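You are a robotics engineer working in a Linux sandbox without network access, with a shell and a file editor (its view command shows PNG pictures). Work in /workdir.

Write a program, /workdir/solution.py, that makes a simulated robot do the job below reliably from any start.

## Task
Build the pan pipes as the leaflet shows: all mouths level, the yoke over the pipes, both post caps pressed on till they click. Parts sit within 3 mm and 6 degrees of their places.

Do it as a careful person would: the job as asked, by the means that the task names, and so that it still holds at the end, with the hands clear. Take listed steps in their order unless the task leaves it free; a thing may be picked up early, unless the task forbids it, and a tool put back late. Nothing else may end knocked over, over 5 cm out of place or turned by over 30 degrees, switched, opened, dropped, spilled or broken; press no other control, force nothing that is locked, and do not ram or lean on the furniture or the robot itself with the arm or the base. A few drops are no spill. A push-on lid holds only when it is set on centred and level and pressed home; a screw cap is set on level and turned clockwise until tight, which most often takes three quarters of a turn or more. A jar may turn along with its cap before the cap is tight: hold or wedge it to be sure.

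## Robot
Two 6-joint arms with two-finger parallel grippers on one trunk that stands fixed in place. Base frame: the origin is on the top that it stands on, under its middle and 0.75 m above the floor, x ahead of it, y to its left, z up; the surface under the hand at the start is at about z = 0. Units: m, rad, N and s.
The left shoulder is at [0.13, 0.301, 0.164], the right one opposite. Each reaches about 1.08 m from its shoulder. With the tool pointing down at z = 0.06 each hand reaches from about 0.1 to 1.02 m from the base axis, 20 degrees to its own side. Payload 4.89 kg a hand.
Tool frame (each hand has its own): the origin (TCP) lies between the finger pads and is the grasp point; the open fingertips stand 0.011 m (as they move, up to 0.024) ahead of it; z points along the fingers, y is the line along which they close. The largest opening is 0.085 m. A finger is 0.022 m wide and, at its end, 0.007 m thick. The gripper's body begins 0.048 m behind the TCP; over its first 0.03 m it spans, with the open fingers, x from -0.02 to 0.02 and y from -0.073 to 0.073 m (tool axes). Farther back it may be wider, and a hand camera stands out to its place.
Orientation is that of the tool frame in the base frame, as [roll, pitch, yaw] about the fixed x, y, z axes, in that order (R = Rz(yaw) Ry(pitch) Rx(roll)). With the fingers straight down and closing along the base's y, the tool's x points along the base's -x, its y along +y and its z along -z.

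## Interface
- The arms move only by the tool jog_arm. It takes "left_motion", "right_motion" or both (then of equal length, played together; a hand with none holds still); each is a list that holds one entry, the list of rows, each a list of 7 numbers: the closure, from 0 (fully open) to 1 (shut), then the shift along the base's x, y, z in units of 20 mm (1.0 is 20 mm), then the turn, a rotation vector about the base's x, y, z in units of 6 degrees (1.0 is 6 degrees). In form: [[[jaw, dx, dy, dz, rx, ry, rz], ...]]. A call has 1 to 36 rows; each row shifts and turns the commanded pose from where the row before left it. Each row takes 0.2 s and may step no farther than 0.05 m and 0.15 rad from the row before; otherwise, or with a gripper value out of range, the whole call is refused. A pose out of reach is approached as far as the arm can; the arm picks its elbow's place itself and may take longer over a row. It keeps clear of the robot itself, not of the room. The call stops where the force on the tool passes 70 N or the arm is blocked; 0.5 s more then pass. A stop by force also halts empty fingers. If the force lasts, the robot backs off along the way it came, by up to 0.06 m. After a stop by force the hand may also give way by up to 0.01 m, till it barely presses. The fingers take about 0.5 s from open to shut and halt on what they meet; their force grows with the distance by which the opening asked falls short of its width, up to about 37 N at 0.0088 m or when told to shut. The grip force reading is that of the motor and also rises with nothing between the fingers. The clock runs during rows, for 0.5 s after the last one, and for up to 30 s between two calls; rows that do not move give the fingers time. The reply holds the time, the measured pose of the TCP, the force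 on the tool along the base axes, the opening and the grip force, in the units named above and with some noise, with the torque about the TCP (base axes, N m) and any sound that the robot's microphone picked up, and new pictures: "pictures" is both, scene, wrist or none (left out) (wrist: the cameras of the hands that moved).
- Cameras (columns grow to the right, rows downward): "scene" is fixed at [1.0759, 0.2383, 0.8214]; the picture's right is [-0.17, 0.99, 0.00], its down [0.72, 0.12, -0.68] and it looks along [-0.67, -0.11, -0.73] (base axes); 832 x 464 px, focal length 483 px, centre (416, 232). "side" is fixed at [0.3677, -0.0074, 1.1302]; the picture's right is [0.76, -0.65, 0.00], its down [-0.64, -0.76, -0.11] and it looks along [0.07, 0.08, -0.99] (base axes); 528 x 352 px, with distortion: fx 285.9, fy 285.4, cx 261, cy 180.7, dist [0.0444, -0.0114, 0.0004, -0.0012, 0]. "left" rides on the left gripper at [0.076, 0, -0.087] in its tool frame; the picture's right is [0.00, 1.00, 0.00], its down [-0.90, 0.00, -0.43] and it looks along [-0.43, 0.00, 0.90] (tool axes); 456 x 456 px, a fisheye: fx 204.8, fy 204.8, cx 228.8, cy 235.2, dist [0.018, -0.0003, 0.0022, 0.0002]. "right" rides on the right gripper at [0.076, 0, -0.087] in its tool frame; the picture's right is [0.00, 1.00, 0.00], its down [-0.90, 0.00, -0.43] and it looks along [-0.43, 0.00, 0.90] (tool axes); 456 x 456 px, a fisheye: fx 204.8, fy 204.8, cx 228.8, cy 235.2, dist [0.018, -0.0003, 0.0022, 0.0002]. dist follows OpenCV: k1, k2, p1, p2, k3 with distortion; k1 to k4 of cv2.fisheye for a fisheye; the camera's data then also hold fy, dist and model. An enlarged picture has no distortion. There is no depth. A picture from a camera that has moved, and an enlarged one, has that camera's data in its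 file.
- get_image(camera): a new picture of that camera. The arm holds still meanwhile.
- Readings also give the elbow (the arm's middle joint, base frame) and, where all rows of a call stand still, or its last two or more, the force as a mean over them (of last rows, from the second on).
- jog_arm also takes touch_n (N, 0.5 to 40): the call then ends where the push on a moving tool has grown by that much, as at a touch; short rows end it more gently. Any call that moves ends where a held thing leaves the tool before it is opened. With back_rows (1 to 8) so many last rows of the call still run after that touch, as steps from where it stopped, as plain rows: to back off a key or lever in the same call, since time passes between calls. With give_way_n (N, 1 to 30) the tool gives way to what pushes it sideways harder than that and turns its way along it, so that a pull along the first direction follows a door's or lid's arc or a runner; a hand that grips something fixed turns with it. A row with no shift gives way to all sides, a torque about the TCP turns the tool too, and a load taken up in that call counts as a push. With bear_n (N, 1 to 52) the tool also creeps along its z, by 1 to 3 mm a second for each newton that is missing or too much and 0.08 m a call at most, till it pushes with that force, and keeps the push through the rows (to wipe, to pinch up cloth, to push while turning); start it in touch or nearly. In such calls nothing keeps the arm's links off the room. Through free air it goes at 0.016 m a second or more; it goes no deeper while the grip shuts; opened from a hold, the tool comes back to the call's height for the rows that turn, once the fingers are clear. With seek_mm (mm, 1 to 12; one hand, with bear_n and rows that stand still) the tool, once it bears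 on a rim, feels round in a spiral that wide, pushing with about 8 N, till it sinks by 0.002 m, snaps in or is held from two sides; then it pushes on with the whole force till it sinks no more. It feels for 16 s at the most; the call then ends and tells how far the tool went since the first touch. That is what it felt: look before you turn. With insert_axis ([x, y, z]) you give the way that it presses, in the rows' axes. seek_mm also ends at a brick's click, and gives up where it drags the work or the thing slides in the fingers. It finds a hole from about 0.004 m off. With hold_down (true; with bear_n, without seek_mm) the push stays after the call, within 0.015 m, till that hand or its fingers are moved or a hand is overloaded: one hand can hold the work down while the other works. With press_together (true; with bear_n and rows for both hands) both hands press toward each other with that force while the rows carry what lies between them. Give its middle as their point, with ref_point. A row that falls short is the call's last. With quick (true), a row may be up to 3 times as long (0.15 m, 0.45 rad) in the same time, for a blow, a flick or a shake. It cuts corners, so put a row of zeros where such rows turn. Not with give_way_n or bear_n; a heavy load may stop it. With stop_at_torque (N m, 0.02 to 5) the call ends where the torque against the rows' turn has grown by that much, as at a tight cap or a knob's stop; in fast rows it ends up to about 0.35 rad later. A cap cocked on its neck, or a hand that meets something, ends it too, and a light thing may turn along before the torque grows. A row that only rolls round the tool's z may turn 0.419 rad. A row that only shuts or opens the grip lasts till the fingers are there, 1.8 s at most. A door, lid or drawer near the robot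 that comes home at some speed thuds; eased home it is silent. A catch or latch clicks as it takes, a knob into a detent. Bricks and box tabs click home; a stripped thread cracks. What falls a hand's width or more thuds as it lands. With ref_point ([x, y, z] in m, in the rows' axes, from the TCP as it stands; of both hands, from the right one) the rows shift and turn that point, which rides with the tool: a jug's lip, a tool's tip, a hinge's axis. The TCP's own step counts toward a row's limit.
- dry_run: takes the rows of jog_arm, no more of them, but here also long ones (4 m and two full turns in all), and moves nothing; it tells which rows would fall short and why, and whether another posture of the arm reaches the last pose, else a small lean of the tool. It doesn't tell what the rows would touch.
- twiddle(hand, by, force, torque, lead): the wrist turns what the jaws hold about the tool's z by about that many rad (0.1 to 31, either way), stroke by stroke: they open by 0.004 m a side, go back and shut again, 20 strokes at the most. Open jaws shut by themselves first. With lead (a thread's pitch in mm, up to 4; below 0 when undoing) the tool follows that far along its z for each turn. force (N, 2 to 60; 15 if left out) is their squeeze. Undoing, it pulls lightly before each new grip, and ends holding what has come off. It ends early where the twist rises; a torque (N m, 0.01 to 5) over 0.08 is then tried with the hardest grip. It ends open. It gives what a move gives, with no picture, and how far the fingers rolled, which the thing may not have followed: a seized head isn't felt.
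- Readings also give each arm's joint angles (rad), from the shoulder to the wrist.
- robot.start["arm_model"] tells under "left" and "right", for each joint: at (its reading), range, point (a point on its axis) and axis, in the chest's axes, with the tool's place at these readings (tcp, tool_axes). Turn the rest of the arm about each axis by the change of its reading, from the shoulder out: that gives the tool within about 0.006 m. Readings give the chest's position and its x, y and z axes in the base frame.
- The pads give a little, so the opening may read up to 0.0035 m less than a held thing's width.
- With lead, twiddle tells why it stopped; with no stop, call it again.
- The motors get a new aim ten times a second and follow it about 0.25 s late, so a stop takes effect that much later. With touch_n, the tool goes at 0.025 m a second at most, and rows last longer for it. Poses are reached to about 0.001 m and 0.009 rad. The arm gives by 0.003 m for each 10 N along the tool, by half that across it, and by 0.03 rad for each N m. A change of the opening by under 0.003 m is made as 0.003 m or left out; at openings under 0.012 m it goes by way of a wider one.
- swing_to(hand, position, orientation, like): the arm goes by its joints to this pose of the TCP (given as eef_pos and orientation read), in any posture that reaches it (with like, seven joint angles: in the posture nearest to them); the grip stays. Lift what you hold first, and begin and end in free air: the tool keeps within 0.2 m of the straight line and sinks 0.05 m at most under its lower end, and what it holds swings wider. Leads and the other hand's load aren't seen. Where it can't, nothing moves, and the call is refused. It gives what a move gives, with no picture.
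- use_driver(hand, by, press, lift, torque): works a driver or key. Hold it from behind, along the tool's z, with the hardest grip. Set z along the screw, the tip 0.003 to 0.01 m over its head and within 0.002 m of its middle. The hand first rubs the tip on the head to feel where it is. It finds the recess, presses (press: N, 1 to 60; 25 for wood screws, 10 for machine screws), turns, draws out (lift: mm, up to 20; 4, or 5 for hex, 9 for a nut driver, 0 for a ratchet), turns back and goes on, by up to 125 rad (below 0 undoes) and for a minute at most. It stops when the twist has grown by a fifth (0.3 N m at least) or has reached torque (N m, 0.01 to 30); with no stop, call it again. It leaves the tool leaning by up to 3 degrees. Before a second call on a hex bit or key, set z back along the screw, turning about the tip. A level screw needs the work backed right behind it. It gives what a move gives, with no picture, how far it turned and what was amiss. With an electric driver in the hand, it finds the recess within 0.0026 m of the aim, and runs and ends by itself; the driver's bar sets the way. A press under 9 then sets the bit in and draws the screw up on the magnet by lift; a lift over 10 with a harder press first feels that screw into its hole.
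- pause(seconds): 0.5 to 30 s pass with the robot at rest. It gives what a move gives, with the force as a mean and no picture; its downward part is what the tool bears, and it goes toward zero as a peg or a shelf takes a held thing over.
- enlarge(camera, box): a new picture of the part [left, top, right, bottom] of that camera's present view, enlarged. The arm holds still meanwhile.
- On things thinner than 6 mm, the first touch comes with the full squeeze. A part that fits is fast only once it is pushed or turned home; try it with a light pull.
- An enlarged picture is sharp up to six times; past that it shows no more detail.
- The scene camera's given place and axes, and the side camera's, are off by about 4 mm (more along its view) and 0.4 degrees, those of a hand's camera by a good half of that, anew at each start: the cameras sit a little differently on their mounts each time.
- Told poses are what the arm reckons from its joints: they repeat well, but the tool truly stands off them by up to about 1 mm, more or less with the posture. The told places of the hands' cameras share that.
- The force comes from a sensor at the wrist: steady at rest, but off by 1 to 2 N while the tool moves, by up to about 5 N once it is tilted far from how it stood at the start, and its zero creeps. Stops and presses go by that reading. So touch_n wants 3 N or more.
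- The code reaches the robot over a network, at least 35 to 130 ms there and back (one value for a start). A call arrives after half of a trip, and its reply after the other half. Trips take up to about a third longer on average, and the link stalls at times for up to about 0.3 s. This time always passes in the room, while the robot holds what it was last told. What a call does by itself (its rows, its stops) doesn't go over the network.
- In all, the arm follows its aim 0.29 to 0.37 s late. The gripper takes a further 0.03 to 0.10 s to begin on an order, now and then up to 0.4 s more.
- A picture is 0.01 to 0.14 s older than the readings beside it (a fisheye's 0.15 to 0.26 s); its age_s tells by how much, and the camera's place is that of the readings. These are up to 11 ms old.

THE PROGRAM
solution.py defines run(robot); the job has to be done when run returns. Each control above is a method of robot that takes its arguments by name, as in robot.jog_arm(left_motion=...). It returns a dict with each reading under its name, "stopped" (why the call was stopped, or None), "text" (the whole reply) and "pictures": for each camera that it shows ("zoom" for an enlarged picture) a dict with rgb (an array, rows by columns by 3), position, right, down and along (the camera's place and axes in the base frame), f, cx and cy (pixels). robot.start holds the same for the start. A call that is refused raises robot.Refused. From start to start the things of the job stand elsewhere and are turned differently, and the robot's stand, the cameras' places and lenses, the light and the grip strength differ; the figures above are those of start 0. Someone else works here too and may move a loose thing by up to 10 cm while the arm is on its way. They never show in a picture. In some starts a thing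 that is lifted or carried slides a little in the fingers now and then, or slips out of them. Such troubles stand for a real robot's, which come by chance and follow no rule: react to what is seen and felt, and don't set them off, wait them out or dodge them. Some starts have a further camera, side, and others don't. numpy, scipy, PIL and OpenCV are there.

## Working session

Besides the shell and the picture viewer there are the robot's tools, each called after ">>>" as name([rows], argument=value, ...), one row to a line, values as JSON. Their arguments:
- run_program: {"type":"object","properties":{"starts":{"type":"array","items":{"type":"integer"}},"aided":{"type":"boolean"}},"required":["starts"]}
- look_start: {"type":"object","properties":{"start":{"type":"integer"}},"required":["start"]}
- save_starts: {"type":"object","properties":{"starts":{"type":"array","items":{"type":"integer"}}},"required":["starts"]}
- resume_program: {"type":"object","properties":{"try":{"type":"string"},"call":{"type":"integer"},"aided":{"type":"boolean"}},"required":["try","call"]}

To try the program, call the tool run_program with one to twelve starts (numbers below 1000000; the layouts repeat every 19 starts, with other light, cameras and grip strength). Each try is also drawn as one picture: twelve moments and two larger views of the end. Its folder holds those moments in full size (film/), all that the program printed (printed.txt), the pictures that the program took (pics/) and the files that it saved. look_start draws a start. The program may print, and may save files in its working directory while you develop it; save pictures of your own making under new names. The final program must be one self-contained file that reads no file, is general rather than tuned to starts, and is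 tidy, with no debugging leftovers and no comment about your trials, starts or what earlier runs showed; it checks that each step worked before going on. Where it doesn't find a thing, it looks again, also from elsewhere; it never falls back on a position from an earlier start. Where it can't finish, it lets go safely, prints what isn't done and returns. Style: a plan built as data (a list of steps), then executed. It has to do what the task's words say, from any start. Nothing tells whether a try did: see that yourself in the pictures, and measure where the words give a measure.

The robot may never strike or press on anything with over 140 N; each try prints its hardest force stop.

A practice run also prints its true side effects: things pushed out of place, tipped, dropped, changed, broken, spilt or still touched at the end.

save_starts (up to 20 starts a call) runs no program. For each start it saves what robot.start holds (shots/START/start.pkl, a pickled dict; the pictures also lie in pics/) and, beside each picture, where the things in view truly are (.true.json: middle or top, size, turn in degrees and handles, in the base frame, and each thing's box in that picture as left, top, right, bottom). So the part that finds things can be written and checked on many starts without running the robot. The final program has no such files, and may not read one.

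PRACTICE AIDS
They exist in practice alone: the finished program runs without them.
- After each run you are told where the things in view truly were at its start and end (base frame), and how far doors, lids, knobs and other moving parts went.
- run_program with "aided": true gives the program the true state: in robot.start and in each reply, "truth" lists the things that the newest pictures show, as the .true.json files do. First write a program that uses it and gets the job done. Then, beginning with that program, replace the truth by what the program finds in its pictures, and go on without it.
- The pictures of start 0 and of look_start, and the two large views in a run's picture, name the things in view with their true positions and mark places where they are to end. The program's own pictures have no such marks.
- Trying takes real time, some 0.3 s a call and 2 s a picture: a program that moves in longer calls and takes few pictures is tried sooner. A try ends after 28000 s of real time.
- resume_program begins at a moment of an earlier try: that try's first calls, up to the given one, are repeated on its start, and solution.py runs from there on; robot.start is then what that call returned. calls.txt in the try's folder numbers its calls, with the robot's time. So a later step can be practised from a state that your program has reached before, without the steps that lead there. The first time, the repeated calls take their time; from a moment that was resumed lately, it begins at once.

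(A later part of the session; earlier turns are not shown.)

```bash
cd /workdir && ls && cat build.sh && wc -l src/*.py && cat src/a_head.py src/b_view.py src/c_arm.py
```

```text
__pycache__
build.sh
capset.py
dev
dev.py
devlib.py
dropset.py
ed.py
lib0.py
mont.py
pics
pk.py
rec.sh
runs
shots
showheld.py
solution.py
src
src_ctx2
src_ctx3
src_ctx4
start0
summ.sh
v
#!/bin/bash
# build.sh            -> final, dev lines stripped
# build.sh dev/x.py   -> dev build with logging and the override
if [ -n "$1" ]; then cat /workdir/src/*.py /workdir/devlib.py "$1" > /workdir/solution.py
else cat /workdir/src/*.py | grep -v '# dev$' > /workdir/solution.py; fi
python3 -m py_compile /workdir/solution.py
   48 src/a_head.py
  258 src/b_view.py
  196 src/c_arm.py
  241 src/d_find.py
  353 src/e_parts.py
  588 src/f_job.py
   41 src/g_run.py
 1725 total
"""Builds the pan pipes: nine pipes from the longest to the shortest, the yoke, the two post caps.

The hand cameras find the parts and are calibrated on the spot. Each part is measured again where
it lies and once more in the fingers, by fitting its outline to the picture's edges.
"""
import functools
import itertools

import cv2
import numpy as np
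from scipy import ndimage
from scipy.optimize import least_squares, linear_sum_assignment
from scipy.spatial import cKDTree
from scipy.spatial.transform import Rotation

# ---------------------------------------------------------------- the kit (m)

BOARD_HALF = np.array([0.40, 0.17])
BOARD_TOP, BORDER = 0.009, 0.006
HOLDER_HALF, HOLDER_TOP = 0.016, 0.031

NOTES = ("do", "re", "mi", "fa", "sol", "la", "si", "high do", "high re")
LENGTHS = 0.16388 * 2 ** (-np.array([0, 2, 4, 5, 7, 9, 11, 12, 14]) / 12) + 0.010
PIPE_RADIUS, BORE_RADIUS = 0.008, 0.0059

# The frame's origin lies under its middle on the table; its x runs from the lowest socket to the highest.
FRAME_HALF, FRAME_PLATE = np.array([0.125, 0.04]), 0.019
PITCH, STEP_HALF = 0.0205, 0.014
SOCKET_X = PITCH * np.arange(-4, 5)
SOCKET_RADIUS, SOCKET_DEPTH = 0.0082, 0.018
MOUTH_LEVEL = 0.197
RIMS = np.c_[SOCKET_X, np.zeros(9), MOUTH_LEVEL - LENGTHS + SOCKET_DEPTH]
POST_X, POST_RADIUS, SHOULDER = 0.106, 0.007, 0.155
PIN_RADIUS, PIN_TOP = 0.0029, 0.172

# A part's origin is the middle of its top; its z points up.
YOKE_HALF, YOKE_THICK, YOKE_REST = np.array([0.118, 0.016]), 0.008, 0.029
YOKE_CORNERS = np.array(list(itertools.product(*zip(-YOKE_HALF, YOKE_HALF), (-YOKE_THICK, 0))))
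YOKE_HOLE, PIN_HOLE = 0.0093, 0.0037
CAP_RADIUS, CAP_HEIGHT = 0.008, 0.015

# ---------------------------------------------------------------- the hand (m, tool axes)

OPENING, FINGERTIP, WRIST_RADIUS = 0.085, 0.024, 0.07
CAMERA_PLACE = np.array([0.0754, 0.0, -0.087])
CAMERA_PITCH = 0.445


# ---------------------------------------------------------------- geometry

UP = np.array([0.0, 0.0, 1.0])


def turn(vector):
    return Rotation.from_rotvec(vector).as_matrix()


def turn_of(matrix):
    return Rotation.from_matrix(matrix).as_rotvec()


def unit(v):
    return v / np.linalg.norm(v, axis=-1, keepdims=True)


def wrap(angle):
    return (angle + np.pi) % (2 * np.pi) - np.pi


def ring(radius, centre=(0, 0, 0), n=32):
    a = np.arange(n) * 2 * np.pi / n
    return np.c_[radius * np.cos(a), radius * np.sin(a), np.zeros(n)] + centre


def lathe(profile, centre=(0, 0, 0), n=48):
    """Points on a body of revolution; the profile lists (radius, height)."""
    return np.vstack([ring(r, UP * z + centre, n) for r, z in profile])


def polygon(corners, spacing):
    """Points all round a closed line through the corners."""
    return np.vstack([np.linspace(a, b, 1 + int(np.linalg.norm(b - a) / spacing), endpoint=False)
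                      for a, b in zip(corners, np.roll(corners, -1, 0))])


def rectangle(half, height, spacing):
    return polygon(np.array([(*half * s, height) for s in ((1, 1), (-1, 1), (-1, -1), (1, -1))]), spacing)


def at_height(eye, points, height):
    """Where the rays from the eye through the points pass the height."""
    return eye + (points - eye) * (height - eye[2]) / (points - eye)[..., 2:]


class Pose:
    """A rigid placement: position p and axes R."""

    def __init__(self, p=(0, 0, 0), R=np.eye(3)):
        self.p, self.R = np.array(p, float), np.array(R, float)

    @staticmethod
    def flat(p, yaw=0.0):
        return Pose(p, turn(UP * yaw))

    def __call__(self, points):
        return np.asarray(points, float) @ self.R.T + self.p

    def __mul__(self, other):
        return Pose(self(other.p), self.R @ other.R)

    def inverse(self):
        return Pose(-self.R.T @ self.p, self.R.T)

    def shifted(self, d):
        return Pose(self.p + d, self.R)

    def nudged(self, x):
        """Shifted by x[:3] along and turned by x[3:] about its own axes."""
        return self * Pose(x[:3], turn(x[3:]))

    @property
    def yaw(self):
        return np.arctan2(self.R[1, 0], self.R[0, 0])

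    @property
    def lean(self):
        return np.arccos(np.clip(self.R[2, 2], -1, 1))


def leaning(yaw, lean):
    """Axes whose z leans toward the yaw; their y stays level."""
    return turn(UP * yaw) @ turn([0, lean, 0])


def posed(middle, axes, height):
    """The pose of a part of that height, given its middle."""
    return Pose(middle + axes[:, 2] * height / 2, axes)


# ---------------------------------------------------------------- pictures

class Lens:
    """What is learnt about a camera: its mounting error and its colour balance."""

    def __init__(self):
        self.error = np.zeros(6)
        self.gain = np.ones(3)
        self.calibrated = False


class View:
    """A picture together with the camera that took it."""

    def __init__(self, picture, lens):
        self.picture, self.lens = picture, lens
        axes = np.array([picture["right"], picture["down"], picture["along"]]).T
        self.told = Pose(picture["position"], Rotation.from_matrix(axes).as_matrix())
        self.focal = np.array([picture["f"], picture.get("fy", picture["f"])])
        self.centre = np.array([picture["cx"], picture["cy"]]) - 0.5
        self.size = np.array(picture["rgb"].shape[1::-1])
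        self.layers = {}

    @property
    def camera(self):
        return self.told.nudged(self.lens.error)

    def project(self, points):
        q = self.camera.inverse()(points)
        model, k = self.picture.get("model"), self.picture.get("dist")
        if model == "fisheye":
            r = np.maximum(np.hypot(q[..., 0], q[..., 1]), 1e-9)
            t = np.arctan2(r, q[..., 2])
            u = q[..., :2] * (t * np.polyval([*k[::-1], 1], t * t) / r)[..., None]
        else:
            u = q[..., :2] / np.maximum(q[..., 2:], 1e-3)
            if model == "radial":
                u = u * np.polyval([k[4], k[1], k[0], 1], np.minimum((u * u).sum(-1), 2))[..., None]
        return u * self.focal + self.centre

    def shows(self, pixels, margin=2):
        inside = ((pixels >= margin) & (pixels < self.size - 1 - margin)).all(-1)
        if self.picture.get("model") == "fisheye":
            inside &= np.linalg.norm(pixels - self.centre, axis=-1) < 0.5 * self.size[0]
        return inside

    def clear(self, pixels):
        """Which pixels show the room, and not the camera's own open hand."""
        aside, down = np.moveaxis((pixels - self.centre) / self.focal, -1, 0)
        hand = (down > 0.29) | ((down > 0.09) & (abs(abs(aside) - 0.41) < 0.14))
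        return self.shows(pixels, 4) & ~(hand & (self.picture.get("model") == "fisheye"))

    def layer(self, name):
        """One colour measure of the picture, in which the mat and the table are low."""
        if name not in self.layers:
            rgb = cv2.GaussianBlur(self.picture["rgb"].astype(np.float32), (0, 0), 0.7)
            r, g, b = (rgb * self.lens.gain.astype(np.float32)).transpose(2, 0, 1) / 255
            self.layers[name] = {
                "light": lambda: (r + g + b) / 3,
                "warm": lambda: (r - b) / (r + b + 0.15),
                "red": lambda: (r - g) / (r + g + 0.15),
                "gold": lambda: (g - b) / (g + b + 0.15),
                "brass": lambda: np.clip(np.maximum((g - b) / (g + b + 0.05), rgb[..., 0] / 100 - 2.15), 0, 0.3),
            }[name]()
        return self.layers[name]

    def sample(self, name, pixels):
        return ndimage.map_coordinates(self.layer(name), [pixels[..., 1], pixels[..., 0]],
                                       order=1, mode="nearest")


# ---------------------------------------------------------------- fitting outlines to edges

class Outline:
    """Points of a part's model at which a colour measure falls along the given picture normals.

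    Where the layer names several measures, they may change either way.
    """

    def __init__(self, view, layer, points, normals):
        self.view, self.layer, self.points, self.normals = view, layer, points, normals

    def only(self, keep):
        return Outline(self.view, self.layer, self.points[keep], self.normals[keep])


def loop(view, pose, layer, points, hole=False):
    """A closed convex edge round something bright in the layer, or round a hole in it."""
    u = view.project(pose(points))
    along = unit(unit(np.roll(u, -1, 0) - u) + unit(u - np.roll(u, 1, 0)))
    normals = np.c_[along[:, 1], -along[:, 0]]
    outward = np.sign((normals * (u - u.mean(0))).sum())
    return Outline(view, layer, points, normals * (-outward if hole else outward))


def silhouette(view, pose, layer, points, spacing=0.002):
    """The contour that the view has of the convex body round the points."""
    hull = points[cv2.convexHull(view.project(pose(points)).astype(np.float32), returnPoints=False)[:, 0]]
    return loop(view, pose, layer, polygon(hull, spacing))


def in_clear(outline, pose):
    """The part of the outline that the camera's own hand doesn't hide."""
    return outline.only(outline.view.clear(outline.view.project(pose(outline.points))))


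def in_sight(eye, points, obstacles):
    """Which of the points the obstacles, a tree of points, don't hide from the eye."""
    rays = points[:, None] + np.arange(0.006, 0.25, 0.004)[:, None] * unit(eye - points)[:, None]
    return np.isinf(obstacles.query(rays, distance_upper_bound=0.004)[0]).all(1)


def find_edges(outline, pose, reach, least):
    """The steepest fall within reach (m) of each point; returns the points kept and their pixels."""
    view, world = outline.view, pose(outline.points)
    u = view.project(world)
    per_metre = np.linalg.norm(view.project(world + view.camera.R[:, 0] * 1e-4) - u, axis=1) / 1e-4
    span = np.maximum(reach * per_metre, 2.0)
    steps = np.linspace(-1, 1, 41)
    lines = u[:, None] + (span[:, None] * steps)[..., None] * outline.normals[:, None]
    offset = outline.normals[:, None] * 0.75
    falls = [view.sample(name, lines - offset) - view.sample(name, lines + offset) for name in outline.layer.split()]
    fall = falls[0] if len(falls) == 1 else np.linalg.norm(falls, axis=0)
    best = np.clip((fall * (1 - 0.4 * steps ** 2)).argmax(1), 1, len(steps) - 2)
    rows = np.arange(len(u))
    for _ in range(4):
        best = np.clip(best + np.sign(fall[rows, best + 1] - fall[rows, best - 1]).astype(int)
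                       * (np.maximum(fall[rows, best + 1], fall[rows, best - 1]) > fall[rows, best]),
                       1, len(steps) - 2)
    a, b, c = (fall[rows, best + k] for k in (-1, 0, 1))
    shown = view.shows(u, 4)
    keep = shown & (b >= np.maximum(a, c)) & (b > least)
    where = steps[best] + (steps[1] - steps[0]) * 0.5 * (a - c) / np.minimum(a - 2 * b + c, -1e-9)
    pixels = u + (where * span)[:, None] * outline.normals
    return outline.only(keep), pixels[keep], per_metre[keep], shown.sum()


def fit_pose(pose, outlines, doubt, reaches=(0.003, 0.002, 0.001, 0.0007), least=0.012, snug=0.0004):
    """Moves the pose till outlines(pose) lie on the pictures' edges.

    doubt holds the expected error along and about the pose's own axes; 0 fixes that motion.
    Returns the pose and the share of outline points that have an edge within snug (m).
    """
    doubt = np.array(doubt, float)
    free, x, share = doubt > 0, np.zeros(6), 0.0
    for reach in reaches:
        now = pose.nudged(x)
        found = [find_edges(o, now, reach, least) for o in outlines(now) if len(o.points)]
        if sum(len(pixels) for _, pixels, _, _ in found) < 8:
            return now, 0.0

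        def misses(x):
            placed = pose.nudged(x)
            return np.concatenate([((o.view.project(placed(o.points)) - pixels) * o.normals).sum(1) / scale
                                   for o, pixels, scale, _ in found])

        for _ in range(5):
            miss = misses(x)
            slope = np.array([(misses(x + 1e-6 * e) - miss) / 1e-6 for e in np.eye(6)[free]]).T
            weight = 1 / (0.0003 ** 2 * (1 + (miss / (0.25 * reach)) ** 2))
            prior = 1 / doubt[free] ** 2
            x[free] -= np.linalg.solve(slope.T * weight @ slope + np.diag(prior),
                                       slope.T @ (weight * miss) + prior * x[free])
        share = (abs(misses(x)) < snug).sum() / max(1, sum(shown for *_, shown in found))
    return pose.nudged(x), share


# ---------------------------------------------------------------- arms

class Trouble(Exception):
    """A step did not work out."""


def tool_axes(heading, tilt=0.0):
    """Fingers down, the camera on the heading's side; a tilt swings the fingers toward that side."""
    return turn(UP * heading) @ np.diag([1.0, -1.0, -1.0]) @ turn([0, tilt, 0])


def heading_of(axes):
    return np.arctan2(axes[0, 1], -axes[1, 1]) % (2 * np.pi)


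def tilt_of(axes):
    return np.arctan2(axes[2, 0], -axes[2, 2])


def clipped(v, most):
    return v * min(1.0, most / max(np.linalg.norm(v), 1e-12))


class Arm:
    """One arm with its gripper and camera; it keeps track of the commanded pose."""

    MOUNT = Pose(CAMERA_PLACE, turn([0, -CAMERA_PITCH, 0]) @ turn(UP * np.pi / 2))
    JOINTS = [0, 1, 3, 4, 5, 6]

    def __init__(self, robot, side, readings):
        self.robot, self.side, self.readings = robot, side, readings
        self.lens = Lens()
        self.fisheye = robot.start["pictures"][side]
        self.aim, self.jaw, self.holding, self.clicks = self.pose, 0.0, False, 0
        model = robot.start["arm_model"][side]
        chest = Pose(readings["chest position"], np.array(readings["chest axes"]).T)
        self.rest = np.array(model["at"])[self.JOINTS]
        self.limits = np.array(model["range"])[self.JOINTS]
        self.points = chest(np.array(model["point"])[self.JOINTS])
        self.axes = unit(np.array(model["axis"])[self.JOINTS] @ chest.R.T)
        self.tool = chest * Pose(model["tcp"], Rotation.from_matrix(np.array(model["tool_axes"]).T).as_matrix())
        self.base = self.points[0] * [1, 1, 0]

    # -- readings

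    def read(self, name):
        return np.array(self.readings[f"{self.side}_{name}"])

    @property
    def pose(self):
        return Pose(self.read("eef_pos"), Rotation.from_euler("xyz", self.read("orientation")).as_matrix())

    @property
    def width(self):
        return float(self.read("grip_width"))

    # -- kinematics

    def chain(self, angles):
        """The tool's pose, and a point and the axis of each joint."""
        moved, points, axes = Pose(), [], []
        for point, axis, angle in zip(self.points, self.axes, angles - self.rest):
            points.append(moved(point))
            axes.append(moved.R @ axis)
            spin = turn(axis * angle)
            moved = moved * Pose(point - spin @ point, spin)
        return moved * self.tool, np.array(points), np.array(axes)

    def solve(self, goal):
        """Joint angles for the pose in the present posture, or None where there are none."""
        angles = self.rest.copy()
        for waypoint in self.route(self.tool, goal, 0.1, 0.4, sweep=True) + [goal] * 6:
            tool, points, axes = self.chain(angles)
            miss = np.r_[waypoint.p - tool.p, turn_of(waypoint.R @ tool.R.T)]
            slope = np.r_[np.cross(axes, tool.p - points).T, axes.T]
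            angles += clipped(np.linalg.solve(slope.T @ slope + 1e-5 * np.eye(6), slope.T @ miss), 0.9)
        inside = (angles > self.limits[:, 0] + 0.1) & (angles < self.limits[:, 1] - 0.1)
        return angles if np.linalg.norm(miss) < 1e-3 and inside.all() and angles[2] > 0.3 else None

    def links(self, angles):
        """Points along the middle of the forearm and the wrist."""
        joints = self.chain(angles)[1][2:]
        return np.vstack([np.linspace(a, b, 12) for a, b in zip(joints, joints[1:])])

    def route(self, start, goal, step, swing, sweep=False):
        """Evenly spaced poses up to the goal: on a straight line, or sweeping round the arm's base."""
        headings = heading_of(start.R), heading_of(goal.R)
        leans = [turn(-UP * h) @ pose.R for h, pose in zip(headings, (start, goal))]
        lean = turn_of(leans[1] @ leans[0].T)
        a, b = (complex(*(pose.p - self.base)[:2]) for pose in (start, goal))
        arc = np.angle(b / a)
        length = np.linalg.norm(goal.p - start.p)
        if sweep:
            length = np.linalg.norm([arc * max(abs(a), abs(b)), abs(b) - abs(a), goal.p[2] - start.p[2]])
        angle = np.hypot(headings[1] - headings[0], np.linalg.norm(lean))
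        count = int(max(1, np.ceil(length / step), np.ceil(angle / swing)))
        poses = []
        for t in np.arange(1, count + 1) / count:
            p = start.p + t * (goal.p - start.p)
            if sweep:
                c = (abs(a) + t * (abs(b) - abs(a))) * np.exp(1j * (np.angle(a) + t * arc))
                p[:2] = self.base[:2] + [c.real, c.imag]
            poses.append(Pose(p, turn(UP * (headings[0] + t * (headings[1] - headings[0]))) @ turn(t * lean) @ leans[0]))
        return poses

    def rows(self, poses):
        return [[float(v) for v in (self.jaw, *((b.p - a.p) / 0.02), *(turn_of(b.R @ a.R.T) / np.radians(6)))]
                for a, b in zip([self.aim] + poses, poses)]

    # -- motion

    def follow(self, poses, **options):
        """Runs through the poses, one a row; returns the last reply."""
        for first in range(0, len(poses), 36):
            part = poses[first:first + 36]
            reply = self.robot.jog_arm(**{f"{self.side}_motion": [self.rows(part)]}, **options)
            self.readings.update(reply)
            self.clicks += any(sound in str(reply.get("heard")) for sound in ("snap", "click"))
            if reply.get("heard"): print("   HEARD", reply["heard"], reply["time"], self.pose.p * 1000)  # dev
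            now = self.pose
            if reply["stopped"] or "bear_n" in options:
                nearest = min(part, key=lambda q: np.linalg.norm(q.p - now.p) + np.linalg.norm(turn_of(q.R @ now.R.T)))
                self.aim = Pose(now.p, nearest.R)
            else:
                self.aim = part[-1]
            # The arm rests within a small band round its command; what lies beyond is the command's own drift.
            self.aim = Pose(now.p + clipped(self.aim.p - now.p, 0.0012),
                            turn(clipped(turn_of(self.aim.R @ now.R.T), 0.008)) @ now.R)
            if self.holding and self.width < 0.010:
                self.holding = False
                print("   SLIP", reply["time"], self.pose.p * 1000, reply["stopped"])  # dev
                raise Trouble("the part slipped out of the fingers")
            if reply["stopped"]:
                break
        return reply

    def path(self, goals, step=0.035, sweep=False):
        poses = [self.aim]
        for goal in goals:
            poses += self.route(poses[-1], goal, step, 0.13, sweep)
        return poses[1:]

    def move(self, *goals, step=0.035, sweep=False, **options):
        """Moves through free air and comes to rest."""
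        for _ in range(3):
            reply = self.follow(self.path(goals, step, sweep) + [goals[-1]] * 4, **options)
            if reply["stopped"]:
                break
            if np.linalg.norm(self.pose.p - goals[-1].p) < 0.002:
                return
            print("   again", (self.pose.p - goals[-1].p) * 1000)  # dev
            goals = goals[-1:]
        raise Trouble(f"the {self.side} hand fell short: {reply['stopped'] or 'out of reach'}")

    def travel(self, goal, height):
        """Rises to the height, sweeps over to the goal and comes down on it."""
        self.move(*self.arch(goal, height), sweep=True)

    def arch(self, goal, height):
        return [Pose([*pose.p[:2], max(height, pose.p[2])], pose.R) for pose in (self.aim, goal)] + [goal]

    def set_opening(self, width):
        self.jaw = float(np.clip(1 - width / OPENING, 0, 1))
        self.holding = self.holding and width == 0
        self.follow([self.aim] * 3)

    def objection(self, *goals):
        """Why the arm could not go through the goals from here, or None."""
        poses = [self.aim]
        for goal in goals:
            poses += self.route(poses[-1], goal, 0.15, 0.6, True)
        reply = self.robot.dry_run(**{f"{self.side}_motion": [self.rows(poses[1:])]})
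        return reply.get(f"{self.side} hand would fall short")

    # -- camera

    def look(self):
        return View(self.robot.get_image(camera=self.side)["pictures"][self.side], self.lens)

    def zoom(self, points, margin=0.008):
        """An enlarged picture that holds the points."""
        camera = self.pose * self.MOUNT
        whole = View({**self.fisheye, "position": camera.p, "right": camera.R[:, 0],
                      "down": camera.R[:, 1], "along": camera.R[:, 2]}, self.lens)
        u = whole.project((np.atleast_2d(points)[:, None] + ring(margin, n=8)).reshape(-1, 3))
        low = np.clip(np.floor(u.min(0)), 0, whole.size - 16)
        high = np.clip(np.ceil(u.max(0)), low + 16, whole.size)
        reply = self.robot.enlarge(camera=self.side, box=[int(v) for v in (*low, *high)])
        return View(reply["pictures"]["zoom"], self.lens)

    def camera_over(self, point, height, heading):
        """The tool pose that puts the camera straight over the point, the TCP at the height."""
        axes = tool_axes(heading)
        return Pose([*(np.array(point)[:2] - (axes @ CAMERA_PLACE)[:2]), height], axes)
```

```bash
cd /workdir && cat src/d_find.py
```

```text
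# ---------------------------------------------------------------- finding the parts from afar

MAT_COLOUR = np.array([110.0, 116.0, 132.0])


class Grid:
    """A level raster, on which views are laid over one another."""

    def __init__(self, pose, half, cell):
        x, y = np.meshgrid(*(np.arange(-h, h + cell / 2, cell) for h in half), indexing="ij")
        self.pose, self.cell = pose, cell
        self.points = pose(np.stack([x, y, 0 * x], -1)) * [1, 1, 0]

    def stack(self, views, layer, height):
        """The layer in each view, as if all lay at the height; NaN where a view doesn't show the place."""
        sheets = []
        for view in views:
            pixels = view.project(self.points + UP * height)
            sheets.append(np.where(view.clear(pixels), view.sample(layer, pixels), np.nan))
        return np.array(sheets, np.float32)

    def near(self, pose, half):
        return (abs(pose.inverse()(self.points)[..., :2]) < half).all(-1)

    def mean(self, values, mask):
        """The mean of the known values under the mask, moved to each cell; NaN where few are known."""
        known, kernel = np.isfinite(values), mask.astype(np.float32) / mask.sum()
        total, share = (cv2.filter2D(v.astype(np.float32), -1, kernel, borderType=cv2.BORDER_CONSTANT)
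                        for v in (np.where(known, values, 0), known))
        return np.where(share > 0.4, total / np.maximum(share, 0.4), np.nan)

    def stencil(self, radius, yaw=0.0):
        n = int(np.ceil(radius / self.cell))
        x, y = np.mgrid[-n:n + 1, -n:n + 1] * self.cell
        return x * np.cos(yaw) + y * np.sin(yaw), y * np.cos(yaw) - x * np.sin(yaw)

    def rectangle(self, values, half, band):
        """The place where a rectangle stands out most from the band round it, and by how much."""
        best, contrast = None, -np.inf
        for yaw in np.radians(np.arange(-90, 90, 3)):
            x, y = self.stencil(np.linalg.norm(half + band), yaw)
            beyond = np.maximum(abs(x) - half[0], abs(y) - half[1])
            score = np.nan_to_num(self.mean(values, beyond < 0) - self.mean(values, (beyond > 0) & (beyond < band)), nan=-1)
            if score.max() > contrast:
                best, contrast = Pose.flat(self.points.reshape(-1, 3)[score.argmax()], self.pose.yaw + yaw), score.max()
        return best, contrast

    def spots(self, values, inner, outer, least):
        """How much small round things stand out, and where, of those that do by at least so much."""
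        distance = np.hypot(*self.stencil(outer))
        score = np.nan_to_num(self.mean(values, distance < inner)
                              - self.mean(values, (distance > outer - 0.004) & (distance <= outer)), nan=-1)
        peaks = (score == ndimage.maximum_filter(score, footprint=distance < outer)) & (score > least)
        return zip(score[peaks], self.points[peaks])


def ranked(sheets, share):
    """For each cell, the value that this share of the views which show it fall short of."""
    count = np.isfinite(sheets).sum(0)
    index = np.round(share * np.maximum(count - 1, 0)).astype(int)
    return np.take_along_axis(np.sort(sheets, 0), index[None], 0)[0]


def find_board(views):
    """The blue mat that the kit is laid out on."""
    grid = Grid(Pose((0.45, 0.1, 0)), (0.45, 0.9), 0.01)
    votes = []
    for warmth in grid.stack(views, "warm", BOARD_TOP):
        if np.isfinite(warmth).any():
            blue = np.nanquantile(warmth, 0.6) - warmth
            votes.append(np.where(np.isfinite(blue) & (blue > -0.07), (blue > 0.045) & (blue < 0.2), np.nan))
    board, contrast = grid.rectangle(np.nan_to_num(ranked(np.array(votes), 0.6), nan=0.4), BOARD_HALF, 0.04)
    return board if contrast > 0.4 else None


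def balance(views, board):
    """Sets the camera's gains so that the mat gets its known colour."""
    points = Grid(board, BOARD_HALF - 0.02, 0.01).points.reshape(-1, 3) + UP * BOARD_TOP
    colours = []
    for view in views:
        pixels = view.project(points)
        u = pixels[view.clear(pixels)].round().astype(int)
        colours.append(view.picture["rgb"][u[:, 1], u[:, 0]].astype(float))
        view.layers.clear()
    colours = np.vstack(colours)
    blue = colours[:, 2] / (colours[:, 0] + 10)
    views[0].lens.gain = MAT_COLOUR / np.median(colours[blue > np.quantile(blue, 0.3)], 0)


def fit_board(views, board):
    """The board's exact place, from where the mat meets its wooden border."""
    def outlines(pose):
        edge = rectangle(BOARD_HALF - BORDER, BOARD_TOP, 0.02)
        return [in_clear(loop(view, pose, "warm", edge, hole=True), pose) for view in views]

    return fit_pose(board, outlines, [0.02, 0.02, 0, 0, 0, 0.05], (0.02, 0.014, 0.008))[0]


def floor_at(board, point):
    return BOARD_TOP if (abs(board.inverse()(point)[:2]) < BOARD_HALF + 0.003).all() else 0.0


def find_frame(views, board, filled, yaw):
    """The frame's rough place. The dark sockets tell its ends apart; once some are filled, its last yaw does."""
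    grid = Grid(board, BOARD_HALF + 0.08, 0.003)
    values = np.clip(ranked(grid.stack(views, "warm", FRAME_PLATE), 0.3), -0.05, 0.1)
    frame, contrast = grid.rectangle(values, FRAME_HALF, 0.015)
    print("find frame", frame.p * 1000, np.degrees(frame.yaw), contrast)  # dev
    if contrast < 0.06:
        return None
    if filled:
        return frame * Pose.flat((0, 0, 0), np.pi * (np.cos(frame.yaw - yaw) < 0))

    def darkness(pose):
        middles, rims = pose(RIMS), pose(RIMS[:, None] + [(0, -0.011, 0), (0, 0.011, 0)])
        return sum(((view.sample("light", view.project(rims)).mean(1) - view.sample("light", view.project(middles)))
                    * view.clear(view.project(middles))).sum() for view in views)

    shifts = [(dx, dy, 0) for dx in np.arange(-2, 3) * 0.003 for dy in np.arange(-2, 3) * 0.003]
    return max((frame * Pose.flat(shift, spin) for shift in shifts for spin in (0, np.pi)), key=darkness)


def find_yoke(views, board, frame):
    """The yoke's rough pose, on its sleepers or flat on the board."""
    grid, height = Grid(board, BOARD_HALF + 0.12, 0.003), YOKE_REST - 0.005
    values = np.clip(ranked(grid.stack(views, "red", height), 0.6), -0.03, 0.1)
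    values[grid.near(frame, FRAME_HALF + 0.01)] = np.nan
    rough, contrast = grid.rectangle(values, YOKE_HALF, 0.012)

    def outlines(pose):
        return [in_clear(silhouette(view, pose, "red", YOKE_CORNERS, 0.004), pose) for view in views]

    yoke, share = fit_pose(rough.shifted(UP * height), outlines, [0.005, 0.005, 0.005, 0, 0.002, 0.03],
                           (0.008, 0.005, 0.003), least=0.008, snug=0.001)
    print("find yoke", yoke.p * 1000, np.degrees(yoke.yaw), np.degrees(yoke.lean), contrast, share)  # dev
    return yoke if contrast > 0.025 else None


def mouth_score(views, middles, core=0.001):
    """How much the places look like a pipe's mouth, in the three views that see them most steeply."""
    scores, slants = [], []
    for view in views:
        bore, rim = (view.project(middles[..., None, :] + ring(r, n=n)) for r, n in ((core, 4), (0.007, 8)))
        bright, clear = np.sort(view.sample("light", rim), -1)[..., :6].mean(-1), view.clear(rim).all(-1)
        golden = np.clip(np.sort(view.sample("gold", rim), -1)[..., :6].mean(-1) / 0.15, 0, 1)
        scores.append(clear * golden * (bright - view.sample("light", bore).mean(-1)) / (bright + 0.1))
        slants.append(np.where(clear, unit(middles - view.camera.p)[..., 2], 0))
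    return np.take_along_axis(np.array(scores), np.argsort(slants, 0)[:3], 0).mean(0)


def shaft_score(views, mouth):
    """How golden the pipe under a mouth shows in slanting views, its colour band aside; it may lean a little."""
    depths = np.r_[0.008, 0.012, np.linspace(0.04, mouth[2] - 0.02, 8)]
    points = mouth + (np.vstack([ring(0, n=1), ring(0.07, n=6), ring(0.14, n=12)]) - UP)[:, None] * depths[:, None]
    golden = []
    for view in views:
        pixels = view.project(points)
        shown = view.clear(pixels) & (unit(view.camera.p - mouth)[2] < 0.87)
        golden.append(np.where(shown, view.sample("gold", pixels) > 0.1, np.nan))
    return np.nan_to_num(ranked(np.array(golden), 0.3)).mean(1).max()


def find_pipes(views, board, frame, lengths):
    """The mouths of the pipes of these lengths that stand outside the frame; None for one that doesn't show."""
    grid = Grid(board, BOARD_HALF + 0.12, 0.002)
    golden = np.min([ranked(grid.stack(views, "gold", z), 0.4) for z in (0.025, 0.045, 0.06)], 0) > 0.1
    places = grid.points[ndimage.binary_dilation(golden, iterations=4) & ~grid.near(frame, FRAME_HALF)]
    middles = places[:, None] + UP * np.arange(0.072, 0.2, 0.003)[:, None]
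    scores, mouths, merits = mouth_score(views, middles), [], []
    while len(mouths) < len(lengths) + 2 and scores.size and scores.max() > 0.2:
        best = np.unravel_index(scores.argmax(), scores.shape)
        fine = middles[best] + np.mgrid[-2:3, -2:3, -4:5].reshape(3, -1).T * 0.0007
        mouth = fine[mouth_score(views, fine, 0.0025).argmax()]
        if shaft_score(views, mouth) > 0.55:
            mouths.append(mouth)
            merits.append(scores[best])
            scores[np.linalg.norm(places - places[best[0]], axis=1) < 0.022] = 0
        scores[np.linalg.norm(middles - middles[best], axis=-1) < 0.01] = 0
    print("mouths", np.array([(*m * 1000, s * 100) for s, m in zip(merits, mouths)]).T)  # dev
    heights = np.array([mouth[2] - floor_at(board, mouth) for mouth in mouths])

    def match(offset):
        misfit = abs(heights - offset - np.array(lengths)[:, None])
        gain = np.where(misfit < 0.0045, np.array(merits) - 30 * misfit, 0)
        pairs = {i: k for i, k in zip(*linear_sum_assignment(gain, maximize=True)) if gain[i, k] > 0}
        return sum(gain[pair] for pair in pairs.items()), pairs

    offsets = [-0.003] if views[0].lens.calibrated else np.arange(-0.016, 0.016, 0.001)
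    pairs = max(map(match, offsets), key=lambda result: result[0])[1]
    return [mouths[pairs[i]] if i in pairs else None for i in range(len(lengths))]


def stray_gold(view, known):
    """For each pixel: 1 if it is golden, -1 if it isn't, 0 if it shows the hand or one of the known points."""
    hidden, pixels = np.zeros(view.size[::-1], bool), view.project(known)
    hidden[tuple(pixels[view.shows(pixels)].round().astype(int).T[::-1])] = True
    hidden = ndimage.binary_dilation(hidden, np.ones((5, 5))) | ~view.clear(np.dstack(np.meshgrid(*map(np.arange, view.size))))
    return np.where(view.layer("gold") > 0.16, 1, -1) * ~hidden


def find_fallen_pipe(views, board, known, length):
    """The rough pose of a pipe that lies or leans any way, clear of the known points; its ends may be mixed up."""
    signs = [stray_gold(view, known) for view in views]

    def support(points):
        votes = np.array([ndimage.map_coordinates(sign, np.moveaxis(view.project(points), -1, 0)[::-1], order=0)
                          for view, sign in zip(views, signs)], np.int8)
        return votes.sum(0) / (abs(votes).sum(0) + 2)

    places = Grid(board, BOARD_HALF + (0.12, 0.2), 0.006).points.reshape(-1, 3)
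    layers = [places + UP * height for height in np.arange(0.008, 0.17, 0.006)]
    seeds = np.vstack([layer[support(layer) > 0.3] for layer in layers])
    pairs = cKDTree(seeds).query_pairs(length, output_type="ndarray")
    ends = seeds[pairs[np.linalg.norm(np.diff(seeds[pairs], axis=1)[:, 0], axis=1) > 0.03]]
    if not len(ends):
        return None
    ends, along = ends[::1 + len(ends) // 1500], np.linspace(-0.5, 0.5, 16)[:, None] * length
    axes = unit(ends[:, 1] - ends[:, 0])
    middles = ends.mean(1) + np.linspace(-0.3, 0.3, 9)[:, None, None] * length * axes
    scores = np.maximum(support(middles[..., None, :] + along * axes[:, None]), -0.3).mean(-1)
    best = np.unravel_index(scores.argmax(), scores.shape)
    axis = axes[best[1]] * np.copysign(1, axes[best[1], 2])
    print("fallen", middles[best] * 1000, np.degrees([np.arctan2(axis[1], axis[0]), np.arccos(axis[2])]), round(scores.max(), 2), len(seeds))  # dev
    return posed(middles[best], leaning(np.arctan2(axis[1], axis[0]), np.arccos(axis[2])), length) if scores.max() > 0.2 else None


def find_caps(views, board, known):
    """The tops of small golden things that stand clear of the known points, the plainest first."""
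    grid, found = Grid(board, BOARD_HALF + 0.14, 0.002), []
    for floor in (0.0, BOARD_TOP):
        values = np.minimum(ranked(grid.stack(views, "gold", floor + 0.008), 0.4), 0.25)
        found += [(score, place + UP * (floor + CAP_HEIGHT)) for score, place in grid.spots(values, 0.006, 0.017, 0.06)
                  if floor_at(board, place) == floor and np.linalg.norm((known - place)[:, :2], axis=1).min() > 0.008]
    print("caps", [(round(float(s), 2), p * 1000) for s, p in sorted(found, key=lambda f: -f[0])][:6])  # dev
    tops = []
    for _, top in sorted(found, key=lambda f: -f[0]):
        if all(np.linalg.norm(top - other) > 2 * CAP_RADIUS for other in tops):
            tops.append(top)
    return tops
```

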